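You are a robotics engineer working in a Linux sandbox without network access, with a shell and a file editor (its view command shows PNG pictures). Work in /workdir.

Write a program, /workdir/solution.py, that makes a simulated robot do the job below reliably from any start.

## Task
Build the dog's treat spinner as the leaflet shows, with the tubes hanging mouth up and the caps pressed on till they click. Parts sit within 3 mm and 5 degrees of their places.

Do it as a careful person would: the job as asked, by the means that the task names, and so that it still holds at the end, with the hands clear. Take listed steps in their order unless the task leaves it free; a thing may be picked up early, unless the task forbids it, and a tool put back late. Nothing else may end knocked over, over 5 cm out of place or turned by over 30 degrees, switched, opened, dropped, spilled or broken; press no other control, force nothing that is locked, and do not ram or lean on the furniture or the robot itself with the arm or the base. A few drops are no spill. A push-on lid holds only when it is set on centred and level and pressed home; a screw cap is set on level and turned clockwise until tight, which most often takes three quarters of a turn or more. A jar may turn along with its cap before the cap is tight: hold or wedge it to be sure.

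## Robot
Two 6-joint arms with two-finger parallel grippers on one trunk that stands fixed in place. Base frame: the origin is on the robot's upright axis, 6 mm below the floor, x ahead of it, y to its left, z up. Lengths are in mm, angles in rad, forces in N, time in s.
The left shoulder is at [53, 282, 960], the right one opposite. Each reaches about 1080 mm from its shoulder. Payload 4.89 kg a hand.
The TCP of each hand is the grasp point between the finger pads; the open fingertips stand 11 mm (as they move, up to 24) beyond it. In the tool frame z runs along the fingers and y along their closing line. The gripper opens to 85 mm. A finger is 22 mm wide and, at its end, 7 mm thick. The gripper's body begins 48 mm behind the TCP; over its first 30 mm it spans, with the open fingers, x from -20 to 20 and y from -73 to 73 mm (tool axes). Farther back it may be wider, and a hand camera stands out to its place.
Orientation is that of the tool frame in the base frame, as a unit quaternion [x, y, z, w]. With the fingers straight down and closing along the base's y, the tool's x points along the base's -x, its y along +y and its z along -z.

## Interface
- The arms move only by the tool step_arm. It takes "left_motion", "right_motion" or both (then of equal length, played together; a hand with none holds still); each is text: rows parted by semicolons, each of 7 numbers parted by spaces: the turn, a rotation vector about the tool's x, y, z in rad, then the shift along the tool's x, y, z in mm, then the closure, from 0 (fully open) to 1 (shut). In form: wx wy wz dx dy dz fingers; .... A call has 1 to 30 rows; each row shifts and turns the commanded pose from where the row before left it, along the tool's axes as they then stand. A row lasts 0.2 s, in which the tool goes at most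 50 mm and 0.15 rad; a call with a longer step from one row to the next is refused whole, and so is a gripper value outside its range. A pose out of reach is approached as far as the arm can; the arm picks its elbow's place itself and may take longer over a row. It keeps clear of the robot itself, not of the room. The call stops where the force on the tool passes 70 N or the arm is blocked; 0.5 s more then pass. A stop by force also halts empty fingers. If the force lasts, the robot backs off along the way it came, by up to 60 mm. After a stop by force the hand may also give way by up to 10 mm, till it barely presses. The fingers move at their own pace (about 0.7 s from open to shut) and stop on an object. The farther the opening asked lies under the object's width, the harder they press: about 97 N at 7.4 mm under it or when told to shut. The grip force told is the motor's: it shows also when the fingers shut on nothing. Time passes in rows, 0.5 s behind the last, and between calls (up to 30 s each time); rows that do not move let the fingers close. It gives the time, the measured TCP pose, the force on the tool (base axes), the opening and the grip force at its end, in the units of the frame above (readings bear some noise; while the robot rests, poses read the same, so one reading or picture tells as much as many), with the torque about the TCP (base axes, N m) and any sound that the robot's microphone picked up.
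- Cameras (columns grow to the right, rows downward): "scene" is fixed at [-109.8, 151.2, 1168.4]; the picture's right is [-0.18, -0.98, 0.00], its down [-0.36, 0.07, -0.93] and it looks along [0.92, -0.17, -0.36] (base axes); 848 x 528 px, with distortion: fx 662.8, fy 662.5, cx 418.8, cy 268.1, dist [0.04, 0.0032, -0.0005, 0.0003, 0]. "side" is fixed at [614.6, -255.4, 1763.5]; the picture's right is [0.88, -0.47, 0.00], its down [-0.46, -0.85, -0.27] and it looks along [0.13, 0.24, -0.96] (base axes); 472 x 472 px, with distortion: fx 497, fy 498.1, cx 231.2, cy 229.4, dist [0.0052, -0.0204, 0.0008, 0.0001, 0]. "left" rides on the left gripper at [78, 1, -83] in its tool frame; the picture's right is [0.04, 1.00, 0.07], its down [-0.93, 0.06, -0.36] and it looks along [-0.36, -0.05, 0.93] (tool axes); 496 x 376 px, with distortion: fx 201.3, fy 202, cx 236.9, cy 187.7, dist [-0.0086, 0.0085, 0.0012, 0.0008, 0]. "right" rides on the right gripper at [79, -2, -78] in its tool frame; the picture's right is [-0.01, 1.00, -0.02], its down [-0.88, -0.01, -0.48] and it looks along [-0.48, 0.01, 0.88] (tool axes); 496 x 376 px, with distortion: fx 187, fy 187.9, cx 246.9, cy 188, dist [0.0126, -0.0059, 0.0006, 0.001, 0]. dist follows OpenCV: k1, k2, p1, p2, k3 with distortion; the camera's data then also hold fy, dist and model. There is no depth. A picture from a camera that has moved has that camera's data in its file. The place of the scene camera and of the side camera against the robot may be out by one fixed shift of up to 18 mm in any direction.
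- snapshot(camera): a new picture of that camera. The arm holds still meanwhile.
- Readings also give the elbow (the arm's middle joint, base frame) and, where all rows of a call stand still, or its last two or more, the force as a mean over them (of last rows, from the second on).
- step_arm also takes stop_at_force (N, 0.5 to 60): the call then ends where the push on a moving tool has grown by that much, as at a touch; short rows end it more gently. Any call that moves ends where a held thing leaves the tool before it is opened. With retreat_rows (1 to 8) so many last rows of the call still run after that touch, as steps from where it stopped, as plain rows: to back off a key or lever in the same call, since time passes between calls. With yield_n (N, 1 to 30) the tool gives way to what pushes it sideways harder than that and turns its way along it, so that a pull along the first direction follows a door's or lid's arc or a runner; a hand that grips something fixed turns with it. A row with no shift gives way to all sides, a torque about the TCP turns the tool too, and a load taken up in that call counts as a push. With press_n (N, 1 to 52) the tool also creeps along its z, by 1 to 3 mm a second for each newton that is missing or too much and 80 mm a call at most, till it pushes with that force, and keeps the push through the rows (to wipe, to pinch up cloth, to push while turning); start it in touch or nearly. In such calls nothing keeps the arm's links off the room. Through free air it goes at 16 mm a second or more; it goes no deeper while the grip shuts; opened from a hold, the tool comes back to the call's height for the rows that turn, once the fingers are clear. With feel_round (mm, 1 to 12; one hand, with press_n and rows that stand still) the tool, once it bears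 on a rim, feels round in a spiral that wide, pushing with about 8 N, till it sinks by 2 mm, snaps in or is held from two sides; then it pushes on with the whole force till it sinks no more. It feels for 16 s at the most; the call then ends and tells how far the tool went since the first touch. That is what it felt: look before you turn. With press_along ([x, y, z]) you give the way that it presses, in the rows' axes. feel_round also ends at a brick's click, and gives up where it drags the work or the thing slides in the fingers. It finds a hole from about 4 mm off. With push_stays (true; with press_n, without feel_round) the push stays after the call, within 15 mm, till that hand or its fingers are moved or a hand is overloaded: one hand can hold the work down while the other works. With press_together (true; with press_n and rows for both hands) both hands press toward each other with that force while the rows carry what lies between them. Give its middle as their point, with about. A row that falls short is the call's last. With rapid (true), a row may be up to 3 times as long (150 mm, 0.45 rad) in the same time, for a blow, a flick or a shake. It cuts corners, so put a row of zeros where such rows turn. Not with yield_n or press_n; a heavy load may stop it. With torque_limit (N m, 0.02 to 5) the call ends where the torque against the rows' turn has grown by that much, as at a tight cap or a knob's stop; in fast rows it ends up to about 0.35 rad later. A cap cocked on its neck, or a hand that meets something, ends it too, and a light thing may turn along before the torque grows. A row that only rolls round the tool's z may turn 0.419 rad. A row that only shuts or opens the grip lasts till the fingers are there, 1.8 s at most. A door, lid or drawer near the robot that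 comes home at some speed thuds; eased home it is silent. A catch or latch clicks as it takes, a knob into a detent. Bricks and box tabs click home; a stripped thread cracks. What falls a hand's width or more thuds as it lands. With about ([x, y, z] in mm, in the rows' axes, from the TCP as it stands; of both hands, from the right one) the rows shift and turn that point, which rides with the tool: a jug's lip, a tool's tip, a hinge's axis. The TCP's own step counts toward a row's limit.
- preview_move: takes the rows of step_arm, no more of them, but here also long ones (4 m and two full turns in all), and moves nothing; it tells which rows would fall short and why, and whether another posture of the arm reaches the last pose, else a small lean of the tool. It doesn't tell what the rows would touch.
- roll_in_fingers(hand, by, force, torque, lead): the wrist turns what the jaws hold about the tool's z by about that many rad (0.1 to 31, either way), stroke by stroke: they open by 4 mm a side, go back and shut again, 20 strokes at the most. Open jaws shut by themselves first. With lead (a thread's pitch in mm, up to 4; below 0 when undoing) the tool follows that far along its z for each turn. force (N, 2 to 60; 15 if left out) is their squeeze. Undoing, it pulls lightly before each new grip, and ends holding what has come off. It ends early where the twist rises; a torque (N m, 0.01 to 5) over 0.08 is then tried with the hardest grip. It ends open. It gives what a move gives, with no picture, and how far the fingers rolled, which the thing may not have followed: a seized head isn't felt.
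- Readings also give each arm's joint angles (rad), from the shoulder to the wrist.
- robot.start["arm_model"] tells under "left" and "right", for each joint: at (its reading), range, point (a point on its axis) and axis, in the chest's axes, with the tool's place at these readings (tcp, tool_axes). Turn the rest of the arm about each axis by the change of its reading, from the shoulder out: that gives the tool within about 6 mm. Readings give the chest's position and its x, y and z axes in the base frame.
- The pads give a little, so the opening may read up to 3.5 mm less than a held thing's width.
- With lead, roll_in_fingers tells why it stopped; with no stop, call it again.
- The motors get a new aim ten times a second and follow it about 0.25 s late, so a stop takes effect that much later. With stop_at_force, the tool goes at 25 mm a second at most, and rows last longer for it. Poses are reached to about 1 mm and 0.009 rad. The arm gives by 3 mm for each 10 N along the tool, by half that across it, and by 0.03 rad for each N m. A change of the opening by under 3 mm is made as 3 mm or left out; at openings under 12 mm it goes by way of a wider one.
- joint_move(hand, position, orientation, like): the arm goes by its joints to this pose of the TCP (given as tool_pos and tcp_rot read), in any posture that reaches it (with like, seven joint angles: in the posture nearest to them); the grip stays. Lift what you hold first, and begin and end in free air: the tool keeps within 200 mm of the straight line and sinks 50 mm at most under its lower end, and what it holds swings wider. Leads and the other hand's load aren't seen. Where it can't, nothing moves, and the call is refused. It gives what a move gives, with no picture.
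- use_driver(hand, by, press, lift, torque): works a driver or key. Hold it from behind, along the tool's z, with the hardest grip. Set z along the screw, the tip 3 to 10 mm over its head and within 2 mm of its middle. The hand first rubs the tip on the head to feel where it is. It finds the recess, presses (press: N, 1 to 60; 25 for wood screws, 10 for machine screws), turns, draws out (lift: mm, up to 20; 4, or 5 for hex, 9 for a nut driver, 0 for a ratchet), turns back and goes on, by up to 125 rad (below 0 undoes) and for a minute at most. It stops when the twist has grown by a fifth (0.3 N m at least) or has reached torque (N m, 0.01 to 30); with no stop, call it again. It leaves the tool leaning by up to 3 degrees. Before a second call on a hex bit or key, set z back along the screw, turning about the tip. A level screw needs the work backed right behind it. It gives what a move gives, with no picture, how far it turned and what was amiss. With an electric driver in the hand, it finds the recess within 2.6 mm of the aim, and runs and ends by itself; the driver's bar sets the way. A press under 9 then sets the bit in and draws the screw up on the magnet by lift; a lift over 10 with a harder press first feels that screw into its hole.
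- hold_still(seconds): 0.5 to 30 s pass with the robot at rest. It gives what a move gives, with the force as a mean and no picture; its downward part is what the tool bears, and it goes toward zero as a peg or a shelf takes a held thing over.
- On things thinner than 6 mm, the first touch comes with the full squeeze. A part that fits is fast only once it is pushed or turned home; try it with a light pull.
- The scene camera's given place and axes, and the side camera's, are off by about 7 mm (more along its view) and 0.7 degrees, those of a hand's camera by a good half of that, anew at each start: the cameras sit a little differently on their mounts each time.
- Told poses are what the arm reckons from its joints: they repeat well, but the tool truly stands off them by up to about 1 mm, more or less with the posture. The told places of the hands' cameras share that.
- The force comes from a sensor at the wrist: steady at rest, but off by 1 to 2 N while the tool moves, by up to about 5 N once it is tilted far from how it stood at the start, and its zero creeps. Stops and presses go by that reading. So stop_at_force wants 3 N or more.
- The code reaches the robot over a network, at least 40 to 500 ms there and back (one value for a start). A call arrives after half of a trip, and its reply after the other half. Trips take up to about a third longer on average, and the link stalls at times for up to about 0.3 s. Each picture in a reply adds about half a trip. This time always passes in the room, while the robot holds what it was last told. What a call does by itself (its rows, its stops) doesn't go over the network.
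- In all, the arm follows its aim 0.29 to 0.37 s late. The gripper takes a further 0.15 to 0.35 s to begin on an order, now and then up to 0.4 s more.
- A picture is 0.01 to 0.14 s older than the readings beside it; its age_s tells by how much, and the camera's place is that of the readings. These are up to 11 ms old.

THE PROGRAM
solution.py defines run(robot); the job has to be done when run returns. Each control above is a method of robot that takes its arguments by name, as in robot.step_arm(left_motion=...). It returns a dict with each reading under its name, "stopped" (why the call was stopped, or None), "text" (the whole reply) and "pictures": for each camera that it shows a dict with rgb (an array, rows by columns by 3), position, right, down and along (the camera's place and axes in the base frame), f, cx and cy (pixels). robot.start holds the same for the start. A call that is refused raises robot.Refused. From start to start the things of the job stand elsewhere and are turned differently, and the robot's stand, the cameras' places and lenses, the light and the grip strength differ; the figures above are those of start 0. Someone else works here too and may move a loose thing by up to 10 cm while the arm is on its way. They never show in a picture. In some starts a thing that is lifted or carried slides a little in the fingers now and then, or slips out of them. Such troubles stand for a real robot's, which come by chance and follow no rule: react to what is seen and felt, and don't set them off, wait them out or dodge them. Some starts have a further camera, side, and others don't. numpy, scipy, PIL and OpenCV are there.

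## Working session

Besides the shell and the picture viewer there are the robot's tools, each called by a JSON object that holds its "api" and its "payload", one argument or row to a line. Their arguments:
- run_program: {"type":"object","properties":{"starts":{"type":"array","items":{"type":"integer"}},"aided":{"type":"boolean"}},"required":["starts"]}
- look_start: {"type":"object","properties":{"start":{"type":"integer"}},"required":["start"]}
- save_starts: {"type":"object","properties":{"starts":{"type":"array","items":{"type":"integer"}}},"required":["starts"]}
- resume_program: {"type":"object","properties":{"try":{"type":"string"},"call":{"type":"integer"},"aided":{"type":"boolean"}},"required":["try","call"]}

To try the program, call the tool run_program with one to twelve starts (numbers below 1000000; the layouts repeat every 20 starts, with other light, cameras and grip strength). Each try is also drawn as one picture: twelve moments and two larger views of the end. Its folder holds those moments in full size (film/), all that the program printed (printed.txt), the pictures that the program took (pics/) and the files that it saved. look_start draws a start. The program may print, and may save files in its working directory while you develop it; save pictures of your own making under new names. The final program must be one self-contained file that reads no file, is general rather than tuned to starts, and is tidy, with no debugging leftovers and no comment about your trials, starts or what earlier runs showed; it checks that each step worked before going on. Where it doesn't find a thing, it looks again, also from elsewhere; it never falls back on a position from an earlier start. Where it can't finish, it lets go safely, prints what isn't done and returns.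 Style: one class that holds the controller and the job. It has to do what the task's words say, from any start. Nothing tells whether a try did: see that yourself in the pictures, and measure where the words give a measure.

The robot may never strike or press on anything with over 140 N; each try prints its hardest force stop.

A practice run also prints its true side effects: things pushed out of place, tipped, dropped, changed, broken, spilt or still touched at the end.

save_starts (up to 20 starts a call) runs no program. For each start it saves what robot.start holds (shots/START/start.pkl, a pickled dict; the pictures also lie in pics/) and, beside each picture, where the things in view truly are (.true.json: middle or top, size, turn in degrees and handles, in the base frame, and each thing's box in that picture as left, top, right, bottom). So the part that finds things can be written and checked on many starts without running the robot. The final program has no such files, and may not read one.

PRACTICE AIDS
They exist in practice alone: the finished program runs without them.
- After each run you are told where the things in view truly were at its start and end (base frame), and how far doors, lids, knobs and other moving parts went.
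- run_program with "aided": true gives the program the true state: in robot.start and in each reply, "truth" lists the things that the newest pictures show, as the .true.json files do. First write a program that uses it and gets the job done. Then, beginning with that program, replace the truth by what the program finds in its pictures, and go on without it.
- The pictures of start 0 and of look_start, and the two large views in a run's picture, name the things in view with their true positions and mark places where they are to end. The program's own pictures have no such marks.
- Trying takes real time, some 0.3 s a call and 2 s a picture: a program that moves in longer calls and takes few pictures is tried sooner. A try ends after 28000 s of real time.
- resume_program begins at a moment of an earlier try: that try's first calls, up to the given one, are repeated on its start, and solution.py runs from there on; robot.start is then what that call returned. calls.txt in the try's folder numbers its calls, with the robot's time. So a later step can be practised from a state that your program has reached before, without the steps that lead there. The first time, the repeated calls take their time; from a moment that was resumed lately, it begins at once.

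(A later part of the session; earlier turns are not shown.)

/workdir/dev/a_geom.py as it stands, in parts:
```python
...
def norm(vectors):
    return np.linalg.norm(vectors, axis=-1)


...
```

{"api": "run_program", "payload": {
  "starts": [100,101,103,104,107,108,111,114,115,116,117,119],
  "aided": true
}}

```text
start 100: the program ran to its end; ended at 774 s after 376 calls; force stops 0; side effects: none; picture: runs/024_start100/film.png
truly, at the start (base frame, mm): spinner base middle [766.0, 63.0, 762.0], turned -44.0 degrees; forked post middle [503.0, 64.0, 755.0], turned 38.0 degrees; forked post middle [470.0, 234.0, 755.0], turned 28.0 degrees; forked post middle [615.0, 184.0, 755.0], turned 56.0 degrees; forked post middle [521.0, 167.0, 755.0], turned 37.0 degrees; treat tube middle [988.0, -251.0, 785.0], turned -51.0 degrees; treat tube middle [959.0, -140.0, 785.0], turned 30.0 degrees; treat tube middle [911.0, -342.0, 785.0], turned -100.0 degrees; keeper cap middle [671.0, -36.0, 755.0], turned -24.0 degrees; keeper cap middle [547.0, 28.0, 755.0], turned -28.0 degrees; keeper cap middle [833.0, -265.0, 755.0], turned -2.0 degrees; keeper cap middle [691.0, -154.0, 755.0], turned -70.0 degrees; leaflet middle [848.0, 280.0, 879.0], turned -42.0 degrees; kitchen scale middle [463.0, 650.0, 915.0], turned 162.0 degrees
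truly, at the end (base frame, mm): spinner base middle [766.0, 63.0, 762.0], turned -44.0 degrees; forked post middle [848.0, -15.0, 810.0], turned -44.0 degrees; forked post middle [684.0, 141.0, 810.0], turned -44.0 degrees; forked post middle [739.0, 89.0, 810.0], turned -44.0 degrees; forked post middle [793.0, 37.0, 810.0], turned -44.0 degrees; treat tube middle [712.0, 114.0, 829.0], turned -43.0 degrees; treat tube middle [766.0, 63.0, 829.0], turned -44.0 degrees; treat tube middle [821.0, 11.0, 829.0], turned 136.0 degrees; keeper cap middle [684.0, 141.0, 863.0], turned -44.0 degrees; keeper cap middle [739.0, 89.0, 863.0], turned -44.0 degrees; keeper cap middle [848.0, -15.0, 863.0], turned -44.0 degrees; keeper cap middle [793.0, 37.0, 863.0], turned -44.0 degrees; kitchen scale middle [463.0, 650.0, 915.0], turned 162.0 degrees
Setback: a post is no longer where it was.
The spinner is built.
cpu 54 calls 377

start 101: the program ran to its end; ended at 741 s after 381 calls; force stops 0; side effects: none; picture: runs/024_start101/film.png
truly, at the start (base frame, mm): spinner base middle [721.0, 86.0, 756.0], turned 12.0 degrees; forked post middle [627.0, 248.0, 749.0], turned -1.0 degrees; forked post middle [627.0, 346.0, 749.0], turned 48.0 degrees; forked post middle [768.0, 205.0, 749.0], turned 5.0 degrees; forked post middle [774.0, 348.0, 749.0], turned -12.0 degrees; treat tube middle [822.0, -90.0, 780.0], turned 23.0 degrees; treat tube middle [667.0, -259.0, 780.0], turned 174.0 degrees; treat tube middle [866.0, -263.0, 780.0], turned 95.0 degrees; keeper cap middle [581.0, -112.0, 749.0], turned 130.0 degrees; keeper cap middle [647.0, -185.0, 749.0], turned -150.0 degrees; keeper cap middle [565.0, 190.0, 749.0], turned -30.0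 degrees; keeper cap middle [776.0, -180.0, 749.0], turned -170.0 degrees; paw balm tin middle [750.0, -394.0, 755.0], turned -101.0 degrees; puppy chews box middle [676.0, -482.0, 757.0], turned -67.0 degrees
truly, at the end (base frame, mm): spinner base middle [721.0, 86.0, 756.0], turned 12.0 degrees; forked post middle [836.0, 110.0, 807.0], turned 12.0 degrees; forked post middle [759.0, 94.0, 807.0], turned 12.0 degrees; forked post middle [683.0, 79.0, 807.0], turned 12.0 degrees; forked post middle [607.0, 62.0, 807.0], turned 11.0 degrees; treat tube middle [797.0, 102.0, 826.0], turned 12.0 degrees; treat tube middle [721.0, 87.0, 826.0], turned -168.0 degrees; treat tube middle [645.0, 70.0, 826.0], turned 12.0 degrees; keeper cap middle [607.0, 62.0, 861.0], turned -169.0 degrees; keeper cap middle [759.0, 94.0, 861.0], turned -168.0 degrees; keeper cap middle [836.0, 110.0, 861.0], turned 12.0 degrees; keeper cap middle [683.0, 79.0, 861.0], turned -168.0 degrees; puppy chews box middle [676.0, -482.0, 757.0], turned -67.0 degrees
truly, parts that move: shelter carton left bottom flap turns from 90 (shut) to 0 (open) degrees: 0 at the start, 0 to 0 on the way, 0 at the end
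Setback: a post is no longer where it was.
The spinner is built.
cpu 48 calls 382

start 103: the program ran to its end; ended at 873 s after 416 calls; force stops 0; side effects: none; picture: runs/024_start103/film.png
truly, at the start (base frame, mm): spinner base middle [921.0, 80.0, 752.0], turned -97.0 degrees; forked post middle [781.0, 268.0, 745.0], turned -7.0 degrees; forked post middle [791.0, 362.0, 745.0], turned -29.0 degrees; forked post middle [922.0, 290.0, 745.0], turned -19.0 degrees; forked post middle [960.0, 374.0, 745.0], turned -15.0 degrees; treat tube middle [960.0, -188.0, 776.0], turned 52.0 degrees; treat tube middle [709.0, -274.0, 776.0], turned 80.0 degrees; treat tube middle [846.0, -211.0, 776.0], turned 151.0 degrees; keeper cap middle [780.0, 129.0, 745.0], turned -100.0 degrees; keeper cap middle [805.0, 201.0, 745.0], turned 117.0 degrees; keeper cap middle [789.0, -29.0, 745.0], turned -34.0 degrees; keeper cap middle [681.0, 123.0, 745.0], turned 21.0 degrees; paw balm tin middle [786.0, -306.0, 751.0], turned -126.0 degrees; puppy chews box middle [713.0, -468.0, 753.0], turned -134.0 degrees; ear wipes box middle [871.0, -355.0, 749.0], turned -104.0 degrees
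truly, at the end (base frame, mm): spinner base middle [921.0, 80.0, 752.0], turned -97.0 degrees; forked post middle [917.0, 40.0, 803.0], turned -97.0 degrees; forked post middle [908.0, -38.0, 803.0], turned -97.0 degrees; forked post middle [926.0, 119.0, 803.0], turned -97.0 degrees; forked post middle [935.0, 197.0, 803.0], turned -97.0 degrees; treat tube middle [931.0, 159.0, 822.0], turned -97.0 degrees; treat tube middle [921.0, 80.0, 822.0], turned 83.0 degrees; treat tube middle [912.0, 0.0, 822.0], turned -97.0 degrees; keeper cap middle [908.0, -38.0, 858.0], turned -96.0 degrees; keeper cap middle [926.0, 119.0, 858.0], turned 84.0 degrees; keeper cap middle [935.0, 197.0, 858.0], turned -97.0 degrees; keeper cap middle [917.0, 40.0, 858.0], turned 83.0 degrees; puppy chews box middle [713.0, -468.0, 753.0], turned -134.0 degrees
truly, parts that move: shelter carton back bottom flap turns from 90 (shut) to 0 (open) degrees: 0 at the start, 0 to 0 on the way, 0 at the end; shelter carton front bottom flap turns from 90 (shut) to 0 (open) degrees: 0 at the start, 0 to 0 on the way, 0 at the end; shelter carton left bottom flap turns from 90 (shut) to 0 (open) degrees: 0 at the start, 0 to 0 on the way, 0 at the end; kitchen scale tare button slides from 0 (shut) to 2 (open) mm: -0 at the start, -0 to -0 on the way, -0 at the end
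Setback: a cap does not seem to sit right.
The spinner is built.
cpu 47 calls 417

start 104: the program ran to its end; ended at 728 s after 382 calls; force stops 0; side effects: none; picture: runs/024_start104/film.png
truly, at the start (base frame, mm): spinner base middle [833.0, 8.0, 755.0], turned -77.0 degrees; forked post middle [693.0, 232.0, 748.0], turned 4.0 degrees; forked post middle [672.0, 311.0, 748.0], turned -21.0 degrees; forked post middle [825.0, 226.0, 748.0], turned 0.0 degrees; forked post middle [824.0, 312.0, 748.0], turned 1.0 degrees; treat tube middle [847.0, -322.0, 780.0], turned -90.0 degrees; treat tube middle [667.0, -353.0, 780.0], turned 32.0 degrees; treat tube middle [707.0, -221.0, 780.0], turned -128.0 degrees; keeper cap middle [615.0, 137.0, 748.0], turned -34.0 degrees; keeper cap middle [657.0, -94.0, 748.0], turned -47.0 degrees; keeper cap middle [828.0, -227.0, 748.0], turned -149.0 degrees; keeper cap middle [613.0, -168.0, 748.0], turned 82.0 degrees; paw balm tin middle [744.0, -385.0, 754.0], turned -93.0 degrees
truly, at the end (base frame, mm): spinner base middle [833.0, 8.0, 755.0], turned -77.0 degrees; forked post middle [843.0, -32.0, 808.0], turned -77.0 degrees; forked post middle [862.0, -111.0, 808.0], turned -77.0 degrees; forked post middle [824.0, 47.0, 808.0], turned -77.0 degrees; forked post middle [806.0, 126.0, 808.0], turned -77.0 degrees; treat tube middle [815.0, 86.0, 828.0], turned -76.0 degrees; treat tube middle [834.0, 7.0, 828.0], turned 103.0 degrees; treat tube middle [853.0, -72.0, 828.0], turned -77.0 degrees; keeper cap middle [862.0, -111.0, 865.0], turned -77.0 degrees; keeper cap middle [824.0, 47.0, 865.0], turned -77.0 degrees; keeper cap middle [843.0, -32.0, 865.0], turned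 -77.0 degrees; keeper cap middle [806.0, 126.0, 865.0], turned -77.0 degrees
The spinner is built.
cpu 42 calls 383

start 107: the program ran to its end; ended at 749 s after 392 calls; force stops 0; side effects: none; picture: runs/024_start107/film.png
truly, at the start (base frame, mm): spinner base middle [880.0, -119.0, 759.0], turned -98.0 degrees; forked post middle [762.0, 130.0, 752.0], turned 3.0 degrees; forked post middle [729.0, 220.0, 752.0], turned 29.0 degrees; forked post middle [880.0, 84.0, 752.0], turned -4.0 degrees; forked post middle [877.0, 220.0, 752.0], turned -14.0 degrees; treat tube middle [900.0, -460.0, 783.0], turned -146.0 degrees; treat tube middle [773.0, -372.0, 783.0], turned 126.0 degrees; treat tube middle [882.0, -342.0, 783.0], turned 116.0 degrees; keeper cap middle [693.0, -257.0, 752.0], turned -75.0 degrees; keeper cap middle [753.0, -55.0, 752.0], turned -44.0 degrees; keeper cap middle [701.0, 59.0, 752.0], turned 103.0 degrees; keeper cap middle [667.0, -341.0, 752.0], turned -34.0 degrees; paw balm tin middle [753.0, -499.0, 757.0], turned -87.0 degrees; ear wipes box middle [841.0, -542.0, 775.0], turned -45.0 degrees; puppy chews box middle [703.0, -652.0, 759.0], turned -89.0 degrees
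truly, at the end (base frame, mm): spinner base middle [880.0, -119.0, 759.0], turned -98.0 degrees; forked post middle [863.0, -236.0, 810.0], turned 82.0 degrees; forked post middle [875.0, -158.0, 810.0], turned 82.0 degrees; forked post middle [898.0, -1.0, 810.0], turned -98.0 degrees; forked post middle [886.0, -80.0, 810.0], turned -98.0 degrees; treat tube middle [892.0, -41.0, 830.0], turned -98.0 degrees; treat tube middle [880.0, -119.0, 830.0], turned 81.0 degrees; treat tube middle [869.0, -197.0, 830.0], turned -98.0 degrees; keeper cap middle [863.0, -236.0, 866.0], turned -98.0 degrees; keeper cap middle [898.0, -1.0, 866.0], turned 82.0 degrees; keeper cap middle [875.0, -158.0, 866.0], turned 81.0 degrees; keeper cap middle [886.0, -80.0, 866.0], turned 81.0 degrees
The spinner is built.
cpu 49 calls 393

start 108: the program ran to its end; ended at 1025 s after 533 calls; force stops 0; side effects: none; picture: runs/024_start108/film.png
truly, at the start (base frame, mm): spinner base middle [739.0, 29.0, 757.0], turned -89.0 degrees; forked post middle [571.0, 198.0, 750.0], turned -21.0 degrees; forked post middle [532.0, 286.0, 750.0], turned 1.0 degrees; forked post middle [689.0, 254.0, 750.0], turned 4.0 degrees; forked post middle [715.0, 370.0, 750.0], turned 17.0 degrees; treat tube middle [578.0, -204.0, 781.0], turned 71.0 degrees; treat tube middle [690.0, -235.0, 781.0], turned -71.0 degrees; treat tube middle [794.0, -227.0, 781.0], turned -50.0 degrees; keeper cap middle [583.0, 123.0, 750.0], turned -109.0 degrees; keeper cap middle [511.0, 110.0, 750.0], turned 143.0 degrees; keeper cap middle [547.0, -22.0, 750.0], turned 93.0 degrees; keeper cap middle [770.0, -341.0, 750.0], turned 83.0 degrees; leaflet middle [928.0, 154.0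, 873.0], turned -83.0 degrees; paw balm tin middle [635.0, -359.0, 755.0], turned -56.0 degrees; puppy chews box middle [629.0, -488.0, 758.0], turned -24.0 degrees; ear wipes box middle [820.0, -410.0, 754.0], turned -73.0 degrees
truly, at the end (base frame, mm): spinner base middle [739.0, 29.0, 757.0], turned -89.0 degrees; forked post middle [741.0, -89.0, 808.0], turned -90.0 degrees; forked post middle [740.0, -10.0, 808.0], turned -89.0 degrees; forked post middle [739.0, 69.0, 808.0], turned -89.0 degrees; forked post middle [738.0, 148.0, 808.0], turned -89.0 degrees; treat tube middle [738.0, 107.0, 828.0], turned 90.0 degrees; treat tube middle [739.0, 30.0, 828.0], turned -89.0 degrees; treat tube middle [740.0, -49.0, 828.0], turned -89.0 degrees; keeper cap middle [738.0, 148.0, 863.0], turned 91.0 degrees; keeper cap middle [739.0, 69.0, 863.0], turned 91.0 degrees; keeper cap middle [741.0, -89.0, 864.0], turned -90.0 degrees; keeper cap middle [740.0, -10.0, 863.0], turned -89.0 degrees; puppy chews box middle [629.0, -488.0, 758.0], turned -24.0 degrees; paw balm tin middle [635.0, -359.0, 755.0], turned -56.0 degrees
truly, parts that move: shelter carton left bottom flap turns from 90 (shut) to 0 (open) degrees: 0 at the start, 0 to 0 on the way, 0 at the end; shelter carton front bottom flap turns from 90 (shut) to 0 (open) degrees: 0 at the start, 0 to 0 on the way, 0 at the end; shelter carton back bottom flap turns from 90 (shut) to 0 (open) degrees: 0 at the start, 0 to 0 on the way, 0 at the end; shelter carton back wall turns from 90 (shut) to 0 (open) degrees: 178 at the start, 178 to 178 on the way, 178 at the end
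Setback: a post slipped out of the fingers.
Setback: a cap slipped out of the fingers.
Setback: a cap did not go into its place.
The spinner is built.
cpu 70 calls 534

start 111: the program ran to its end; ended at 652 s after 357 calls; force stops 0; side effects: none; picture: runs/024_start111/film.png
truly, at the start (base frame, mm): spinner base middle [821.0, 4.0, 760.0], turned -91.0 degrees; forked post middle [649.0, 220.0, 752.0], turned -7.0 degrees; forked post middle [655.0, 362.0, 752.0], turned 8.0 degrees; forked post middle [810.0, 223.0, 752.0], turned 6.0 degrees; forked post middle [788.0, 301.0, 752.0], turned -13.0 degrees; treat tube middle [878.0, -261.0, 787.0], turned 150.0 degrees; treat tube middle [694.0, -235.0, 787.0], turned 27.0 degrees; treat tube middle [595.0, -316.0, 787.0], turned -171.0 degrees; keeper cap middle [602.0, 71.0, 752.0], turned 90.0 degrees; keeper cap middle [668.0, 150.0, 752.0], turned -11.0 degrees; keeper cap middle [624.0, -148.0, 752.0], turned 42.0 degrees; keeper cap middle [779.0, -327.0, 752.0], turned -27.0 degrees; paw balm tin middle [691.0, -366.0, 758.0], turned -123.0 degrees; ear wipes box middle [803.0, -424.0, 756.0], turned -55.0 degrees; puppy chews box middle [648.0, -523.0, 770.0], turned -45.0 degrees; kitten pate tin middle [767.0, -516.0, 760.0], turned -77.0 degrees
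truly, at the end (base frame, mm): spinner base middle [821.0, 4.0, 760.0], turned -91.0 degrees; forked post middle [819.0, -125.0, 816.0], turned -91.0 degrees; forked post middle [820.0, -39.0, 816.0], turned -91.0 degrees; forked post middle [823.0, 132.0, 816.0], turned -91.0 degrees; forked post middle [822.0, 47.0, 816.0], turned -91.0 degrees; treat tube middle [822.0, 90.0, 837.0], turned -90.0 degrees; treat tube middle [821.0, 4.0, 837.0], turned 89.0 degrees; treat tube middle [819.0, -83.0, 837.0], turned -91.0 degrees; keeper cap middle [819.0, -125.0, 876.0], turned 89.0 degrees; keeper cap middle [823.0, 132.0, 876.0], turned -91.0 degrees; keeper cap middle [822.0, 47.0, 876.0], turned 89.0 degrees; keeper cap middle [820.0, -39.0, 876.0], turned -91.0 degrees; puppy chews box middle [648.0, -523.0, 770.0], turned -45.0 degrees; paw balm tin middle [691.0, -366.0, 758.0], turned -123.0 degrees
The spinner is built.
cpu 39 calls 358

start 114: the program ran to its end; ended at 875 s after 410 calls; force stops 0; side effects: none; picture: runs/024_start114/film.png
truly, at the start (base frame, mm): spinner base middle [913.0, 32.0, 754.0], turned 94.0 degrees; forked post middle [752.0, 217.0, 746.0], turned -2.0 degrees; forked post middle [762.0, 361.0, 746.0], turned -2.0 degrees; forked post middle [896.0, 252.0, 746.0], turned 8.0 degrees; forked post middle [926.0, 347.0, 746.0], turned -15.0 degrees; treat tube middle [700.0, -292.0, 780.0], turned 147.0 degrees; treat tube middle [928.0, -282.0, 780.0], turned 66.0 degrees; treat tube middle [816.0, -182.0, 780.0], turned 167.0 degrees; keeper cap middle [690.0, -160.0, 746.0], turned -130.0 degrees; keeper cap middle [691.0, -1.0, 746.0], turned 171.0 degrees; keeper cap middle [745.0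, -126.0, 746.0], turned 69.0 degrees; keeper cap middle [847.0, -271.0, 746.0], turned -116.0 degrees; paw balm tin middle [723.0, -407.0, 751.0], turned -115.0 degrees; puppy chews box middle [699.0, -543.0, 753.0], turned -120.0 degrees; ear wipes box middle [840.0, -451.0, 750.0], turned -100.0 degrees; kitten pate tin middle [836.0, -552.0, 753.0], turned -72.0 degrees
truly, at the end (base frame, mm): spinner base middle [913.0, 32.0, 754.0], turned 94.0 degrees; forked post middle [915.0, -10.0, 809.0], turned -86.0 degrees; forked post middle [921.0, -95.0, 809.0], turned -86.0 degrees; forked post middle [910.0, 74.0, 809.0], turned -86.0 degrees; forked post middle [905.0, 158.0, 809.0], turned -86.0 degrees; treat tube middle [908.0, 117.0, 830.0], turned 94.0 degrees; treat tube middle [913.0, 33.0, 830.0], turned 93.0 degrees; treat tube middle [918.0, -53.0, 830.0], turned -86.0 degrees; keeper cap middle [910.0, 74.0, 868.0], turned -87.0 degrees; keeper cap middle [905.0, 158.0, 868.0], turned 93.0 degrees; keeper cap middle [915.0, -10.0, 868.0], turned 93.0 degrees; keeper cap middle [921.0, -95.0, 868.0], turned 94.0 degrees; puppy chews box middle [699.0, -543.0, 753.0], turned -120.0 degrees
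truly, parts that move: shelter carton back bottom flap turns from 90 (shut) to 0 (open) degrees: 0 at the start, 0 to 0 on the way, 0 at the end; shelter carton right bottom flap turns from 90 (shut) to 0 (open) degrees: -0 at the start, -0 to -0 on the way, -0 at the end; shelter carton front bottom flap turns from 90 (shut) to 0 (open) degrees: 0 at the start, 0 to 0 on the way, 0 at the end; shelter carton left bottom flap turns from 90 (shut) to 0 (open) degrees: 0 at the start, 0 to 0 on the way, 0 at the end
Setback: a post slipped out of the fingers.
The spinner is built.
cpu 51 calls 411

start 115: the program ran to its end; ended at 823 s after 384 calls; force stops 0; side effects: none; picture: runs/024_start115/film.png
truly, at the start (base frame, mm): spinner base middle [705.0, -48.0, 764.0], turned -104.0 degrees; forked post middle [613.0, 202.0, 756.0], turned -18.0 degrees; forked post middle [569.0, 316.0, 756.0], turned 7.0 degrees; forked post middle [774.0, 206.0, 756.0], turned -6.0 degrees; forked post middle [731.0, 327.0, 756.0], turned -14.0 degrees; treat tube middle [580.0, -237.0, 788.0], turned 18.0 degrees; treat tube middle [663.0, -320.0, 788.0], turned 105.0 degrees; treat tube middle [523.0, -350.0, 788.0], turned -11.0 degrees; keeper cap middle [625.0, 142.0, 756.0], turned -105.0 degrees; keeper cap middle [531.0, 21.0, 756.0], turned 146.0 degrees; keeper cap middle [554.0, -165.0, 756.0], turned -169.0 degrees; keeper cap middle [818.0, -85.0, 756.0], turned 180.0 degrees; paw balm tin middle [642.0, -456.0, 762.0], turned -117.0 degrees; puppy chews box middle [582.0, -527.0, 791.0], turned -100.0 degrees; ear wipes box middle [728.0, -412.0, 760.0], turned -104.0 degrees; kitten pate tin middle [709.0, -539.0, 764.0],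 turned -60.0 degrees
truly, at the end (base frame, mm): spinner base middle [705.0, -48.0, 764.0], turned -104.0 degrees; forked post middle [695.0, -87.0, 815.0], turned -104.0 degrees; forked post middle [676.0, -164.0, 815.0], turned -104.0 degrees; forked post middle [714.0, -9.0, 815.0], turned -104.0 degrees; forked post middle [734.0, 68.0, 815.0], turned -104.0 degrees; treat tube middle [725.0, 30.0, 835.0], turned 76.0 degrees; treat tube middle [705.0, -48.0, 835.0], turned 76.0 degrees; treat tube middle [686.0, -125.0, 835.0], turned 77.0 degrees; keeper cap middle [734.0, 68.0, 871.0], turned -103.0 degrees; keeper cap middle [714.0, -9.0, 871.0], turned 76.0 degrees; keeper cap middle [695.0, -87.0, 871.0], turned -104.0 degrees; keeper cap middle [676.0, -164.0, 871.0], turned -104.0 degrees; puppy chews box middle [582.0, -527.0, 791.0], turned -100.0 degrees; paw balm tin middle [642.0, -456.0, 762.0], turned -117.0 degrees; shelter carton left bottom flap middle [527.0, -704.0, 756.0], turned to 0.0 degrees (shut 90.0, open 0.0); shelter carton front bottom flap middle [520.0, -738.0, 749.0], turned to 0.0 degrees (shut 90.0, open 0.0)
truly, parts that move: shelter carton left bottom flap turns from 90 (shut) to 0 (open) degrees: 0 at the start, 0 to 0 on the way, 0 at the end; shelter carton front bottom flap turns from 90 (shut) to 0 (open) degrees: 0 at the start, 0 to 0 on the way, 0 at the end; shelter carton left wall turns from 90 (shut) to 0 (open) degrees: 2 at the start, 2 to 2 on the way, 2 at the end
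The spinner is built.
cpu 44 calls 385

start 116: the program ran to its end; ended at 959 s after 460 calls; force stops 0; side effects: none; picture: runs/024_start116/film.png
truly, at the start (base frame, mm): spinner base middle [821.0, 30.0, 748.0], turned -88.0 degrees; forked post middle [668.0, 228.0, 741.0], turned -5.0 degrees; forked post middle [686.0, 303.0, 741.0], turned -7.0 degrees; forked post middle [813.0, 230.0, 741.0], turned -9.0 degrees; forked post middle [830.0, 390.0, 741.0], turned 31.0 degrees; treat tube middle [848.0, -265.0, 771.0], turned 49.0 degrees; treat tube middle [709.0, -289.0, 771.0], turned -64.0 degrees; treat tube middle [751.0, -200.0, 771.0], turned -83.0 degrees; keeper cap middle [642.0, 424.0, 741.0], turned 34.0 degrees; keeper cap middle [597.0, 124.0, 741.0], turned 144.0 degrees; keeper cap middle [826.0, -175.0, 741.0], turned 177.0 degrees; keeper cap middle [660.0, -44.0, 741.0], turned 165.0 degrees; ear wipes box middle [853.0, -355.0, 755.0], turned 34.0 degrees; paw balm tin middle [731.0, -443.0, 746.0], turned -62.0 degrees; kitten pate tin middle [813.0, -479.0, 748.0], turned 132.0 degrees; puppy chews box middle [722.0, -534.0, 750.0], turned -74.0 degrees
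truly, at the end (base frame, mm): spinner base middle [819.0, 28.0, 748.0], turned -88.0 degrees; forked post middle [824.0, -85.0, 796.0], turned -88.0 degrees; forked post middle [821.0, -9.0, 796.0], turned -88.0 degrees; forked post middle [817.0, 66.0, 796.0], turned 93.0 degrees; forked post middle [814.0, 141.0, 796.0], turned -87.0 degrees; treat tube middle [816.0, 103.0, 815.0], turned 92.0 degrees; treat tube middle [819.0, 28.0, 815.0], turned -88.0 degrees; treat tube middle [822.0, -47.0, 815.0], turned 92.0 degrees; keeper cap middle [824.0, -85.0, 849.0], turned -88.0 degrees; keeper cap middle [817.0, 66.0, 849.0], turned 93.0 degrees; keeper cap middle [821.0, -9.0, 849.0], turned 93.0 degrees; keeper cap middle [814.0, 141.0, 849.0], turned 93.0 degrees
truly, parts that move: shelter carton left bottom flap turns from 90 (shut) to 0 (open) degrees: 0 at the start, 0 to 0 on the way, 0 at the end; kitchen scale tare button slides from 0 (shut) to 2 (open) mm: -0 at the start, -0 to -0 on the way, -0 at the end
Setback: a post slipped out of the fingers.
Setback: something is in the way under a post.
Setback: a tube is no longer where it was.
The spinner is built.
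cpu 69 calls 461

start 117: the program ran to its end; ended at 716 s after 360 calls; force stops 0; side effects: none; picture: runs/024_start117/film.png
truly, at the start (base frame, mm): spinner base middle [748.0, 45.0, 760.0], turned -83.0 degrees; forked post middle [613.0, 227.0, 753.0], turned 7.0 degrees; forked post middle [587.0, 322.0, 753.0], turned 21.0 degrees; forked post middle [763.0, 254.0, 753.0], turned 10.0 degrees; forked post middle [738.0, 367.0, 753.0], turned -14.0 degrees; treat tube middle [675.0, -255.0, 786.0], turned 28.0 degrees; treat tube middle [809.0, -253.0, 786.0], turned 90.0 degrees; treat tube middle [734.0, -318.0, 786.0], turned -75.0 degrees; keeper cap middle [633.0, 58.0, 753.0], turned 135.0 degrees; keeper cap middle [637.0, -154.0, 753.0], turned -45.0 degrees; keeper cap middle [596.0, -36.0, 753.0], turned 139.0 degrees; keeper cap middle [564.0, 69.0, 753.0], turned -16.0 degrees; leaflet middle [955.0, 133.0, 876.0], turned -86.0 degrees; paw balm tin middle [626.0, -398.0, 759.0], turned -32.0 degrees
truly, at the end (base frame, mm): spinner base middle [748.0, 45.0, 760.0], turned -83.0 degrees; forked post middle [754.0, 4.0, 814.0], turned -83.0 degrees; forked post middle [764.0, -79.0, 814.0], turned -83.0 degrees; forked post middle [743.0, 86.0, 814.0], turned -83.0 degrees; forked post middle [732.0, 168.0, 814.0], turned -83.0 degrees; treat tube middle [738.0, 126.0, 835.0], turned 97.0 degrees; treat tube middle [748.0, 45.0, 835.0], turned 98.0 degrees; treat tube middle [759.0, -38.0, 835.0], turned -83.0 degrees; keeper cap middle [754.0, 4.0, 872.0], turned 97.0 degrees; keeper cap middle [732.0, 168.0, 872.0], turned -83.0 degrees; keeper cap middle [743.0, 86.0, 872.0], turned 97.0 degrees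; keeper cap middle [764.0, -79.0, 872.0], turned -83.0 degrees; puppy chews box middle [589.0, -517.0, 761.0], turned -102.0 degrees; paw balm tin middle [626.0, -398.0, 759.0], turned -32.0 degrees; shelter carton left bottom flap middle [592.0, -656.0, 752.0], turned to 0.0 degrees (shut 90.0, open 0.0); shelter carton front bottom flap middle [577.0, -688.0, 745.0], turned to 0.0 degrees (shut 90.0, open 0.0)
truly, parts that move: shelter carton left bottom flap turns from 90 (shut) to 0 (open) degrees: 0 at the start, 0 to 0 on the way, 0 at the end; shelter carton front bottom flap turns from 90 (shut) to 0 (open) degrees: 0 at the start, 0 to 0 on the way, 0 at the end
The spinner is built.
cpu 47 calls 361

start 119: the program ran to its end; ended at 956 s after 465 calls; force stops 0; side effects: none; picture: runs/024_start119/film.png
truly, at the start (base frame, mm): spinner base middle [807.0, -23.0, 747.0], turned -75.0 degrees; forked post middle [623.0, 215.0, 739.0], turned -13.0 degrees; forked post middle [646.0, 368.0, 739.0], turned -3.0 degrees; forked post middle [781.0, 234.0, 739.0], turned -3.0 degrees; forked post middle [756.0, 312.0, 739.0], turned 14.0 degrees; treat tube middle [853.0, -320.0, 773.0], turned 64.0 degrees; treat tube middle [693.0, -300.0, 773.0], turned -20.0 degrees; treat tube middle [619.0, -216.0, 773.0], turned 8.0 degrees; keeper cap middle [592.0, -34.0, 739.0], turned -8.0 degrees; keeper cap middle [619.0, 147.0, 739.0], turned -179.0 degrees; keeper cap middle [672.0, -1.0, 739.0], turned -144.0 degrees; keeper cap middle [893.0, -234.0, 739.0], turned -78.0 degrees; paw balm tin middle [735.0, -374.0, 746.0], turned -47.0 degrees
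truly, at the end (base frame, mm): spinner base middle [797.0, -25.0, 747.0], turned -79.0 degrees; forked post middle [821.0, -148.0, 801.0], turned -79.0 degrees; forked post middle [805.0, -66.0, 801.0], turned -79.0 degrees; forked post middle [789.0, 16.0, 801.0], turned -80.0 degrees; forked post middle [773.0, 97.0, 801.0], turned -79.0 degrees; treat tube middle [781.0, 57.0, 821.0], turned 102.0 degrees; treat tube middle [797.0, -24.0, 821.0], turned 102.0 degrees; treat tube middle [813.0, -106.0, 821.0], turned -79.0 degrees; keeper cap middle [773.0, 97.0, 859.0], turned -79.0 degrees; keeper cap middle [805.0, -66.0, 859.0], turned 100.0 degrees; keeper cap middle [789.0, 16.0, 859.0], turned -80.0 degrees; keeper cap middle [821.0, -148.0, 859.0], turned -78.0 degrees; puppy chews box middle [680.0, -506.0, 746.0], turned -107.0 degrees
truly, parts that move: shelter carton left bottom flap turns from 90 (shut) to 0 (open) degrees: 0 at the start, 0 to 0 on the way, 0 at the end
Setback: a post is no longer where it was.
Setback: a post slipped out of the fingers.
Setback: a post does not seem to sit right.
The spinner is built.
cpu 74 calls 466
```

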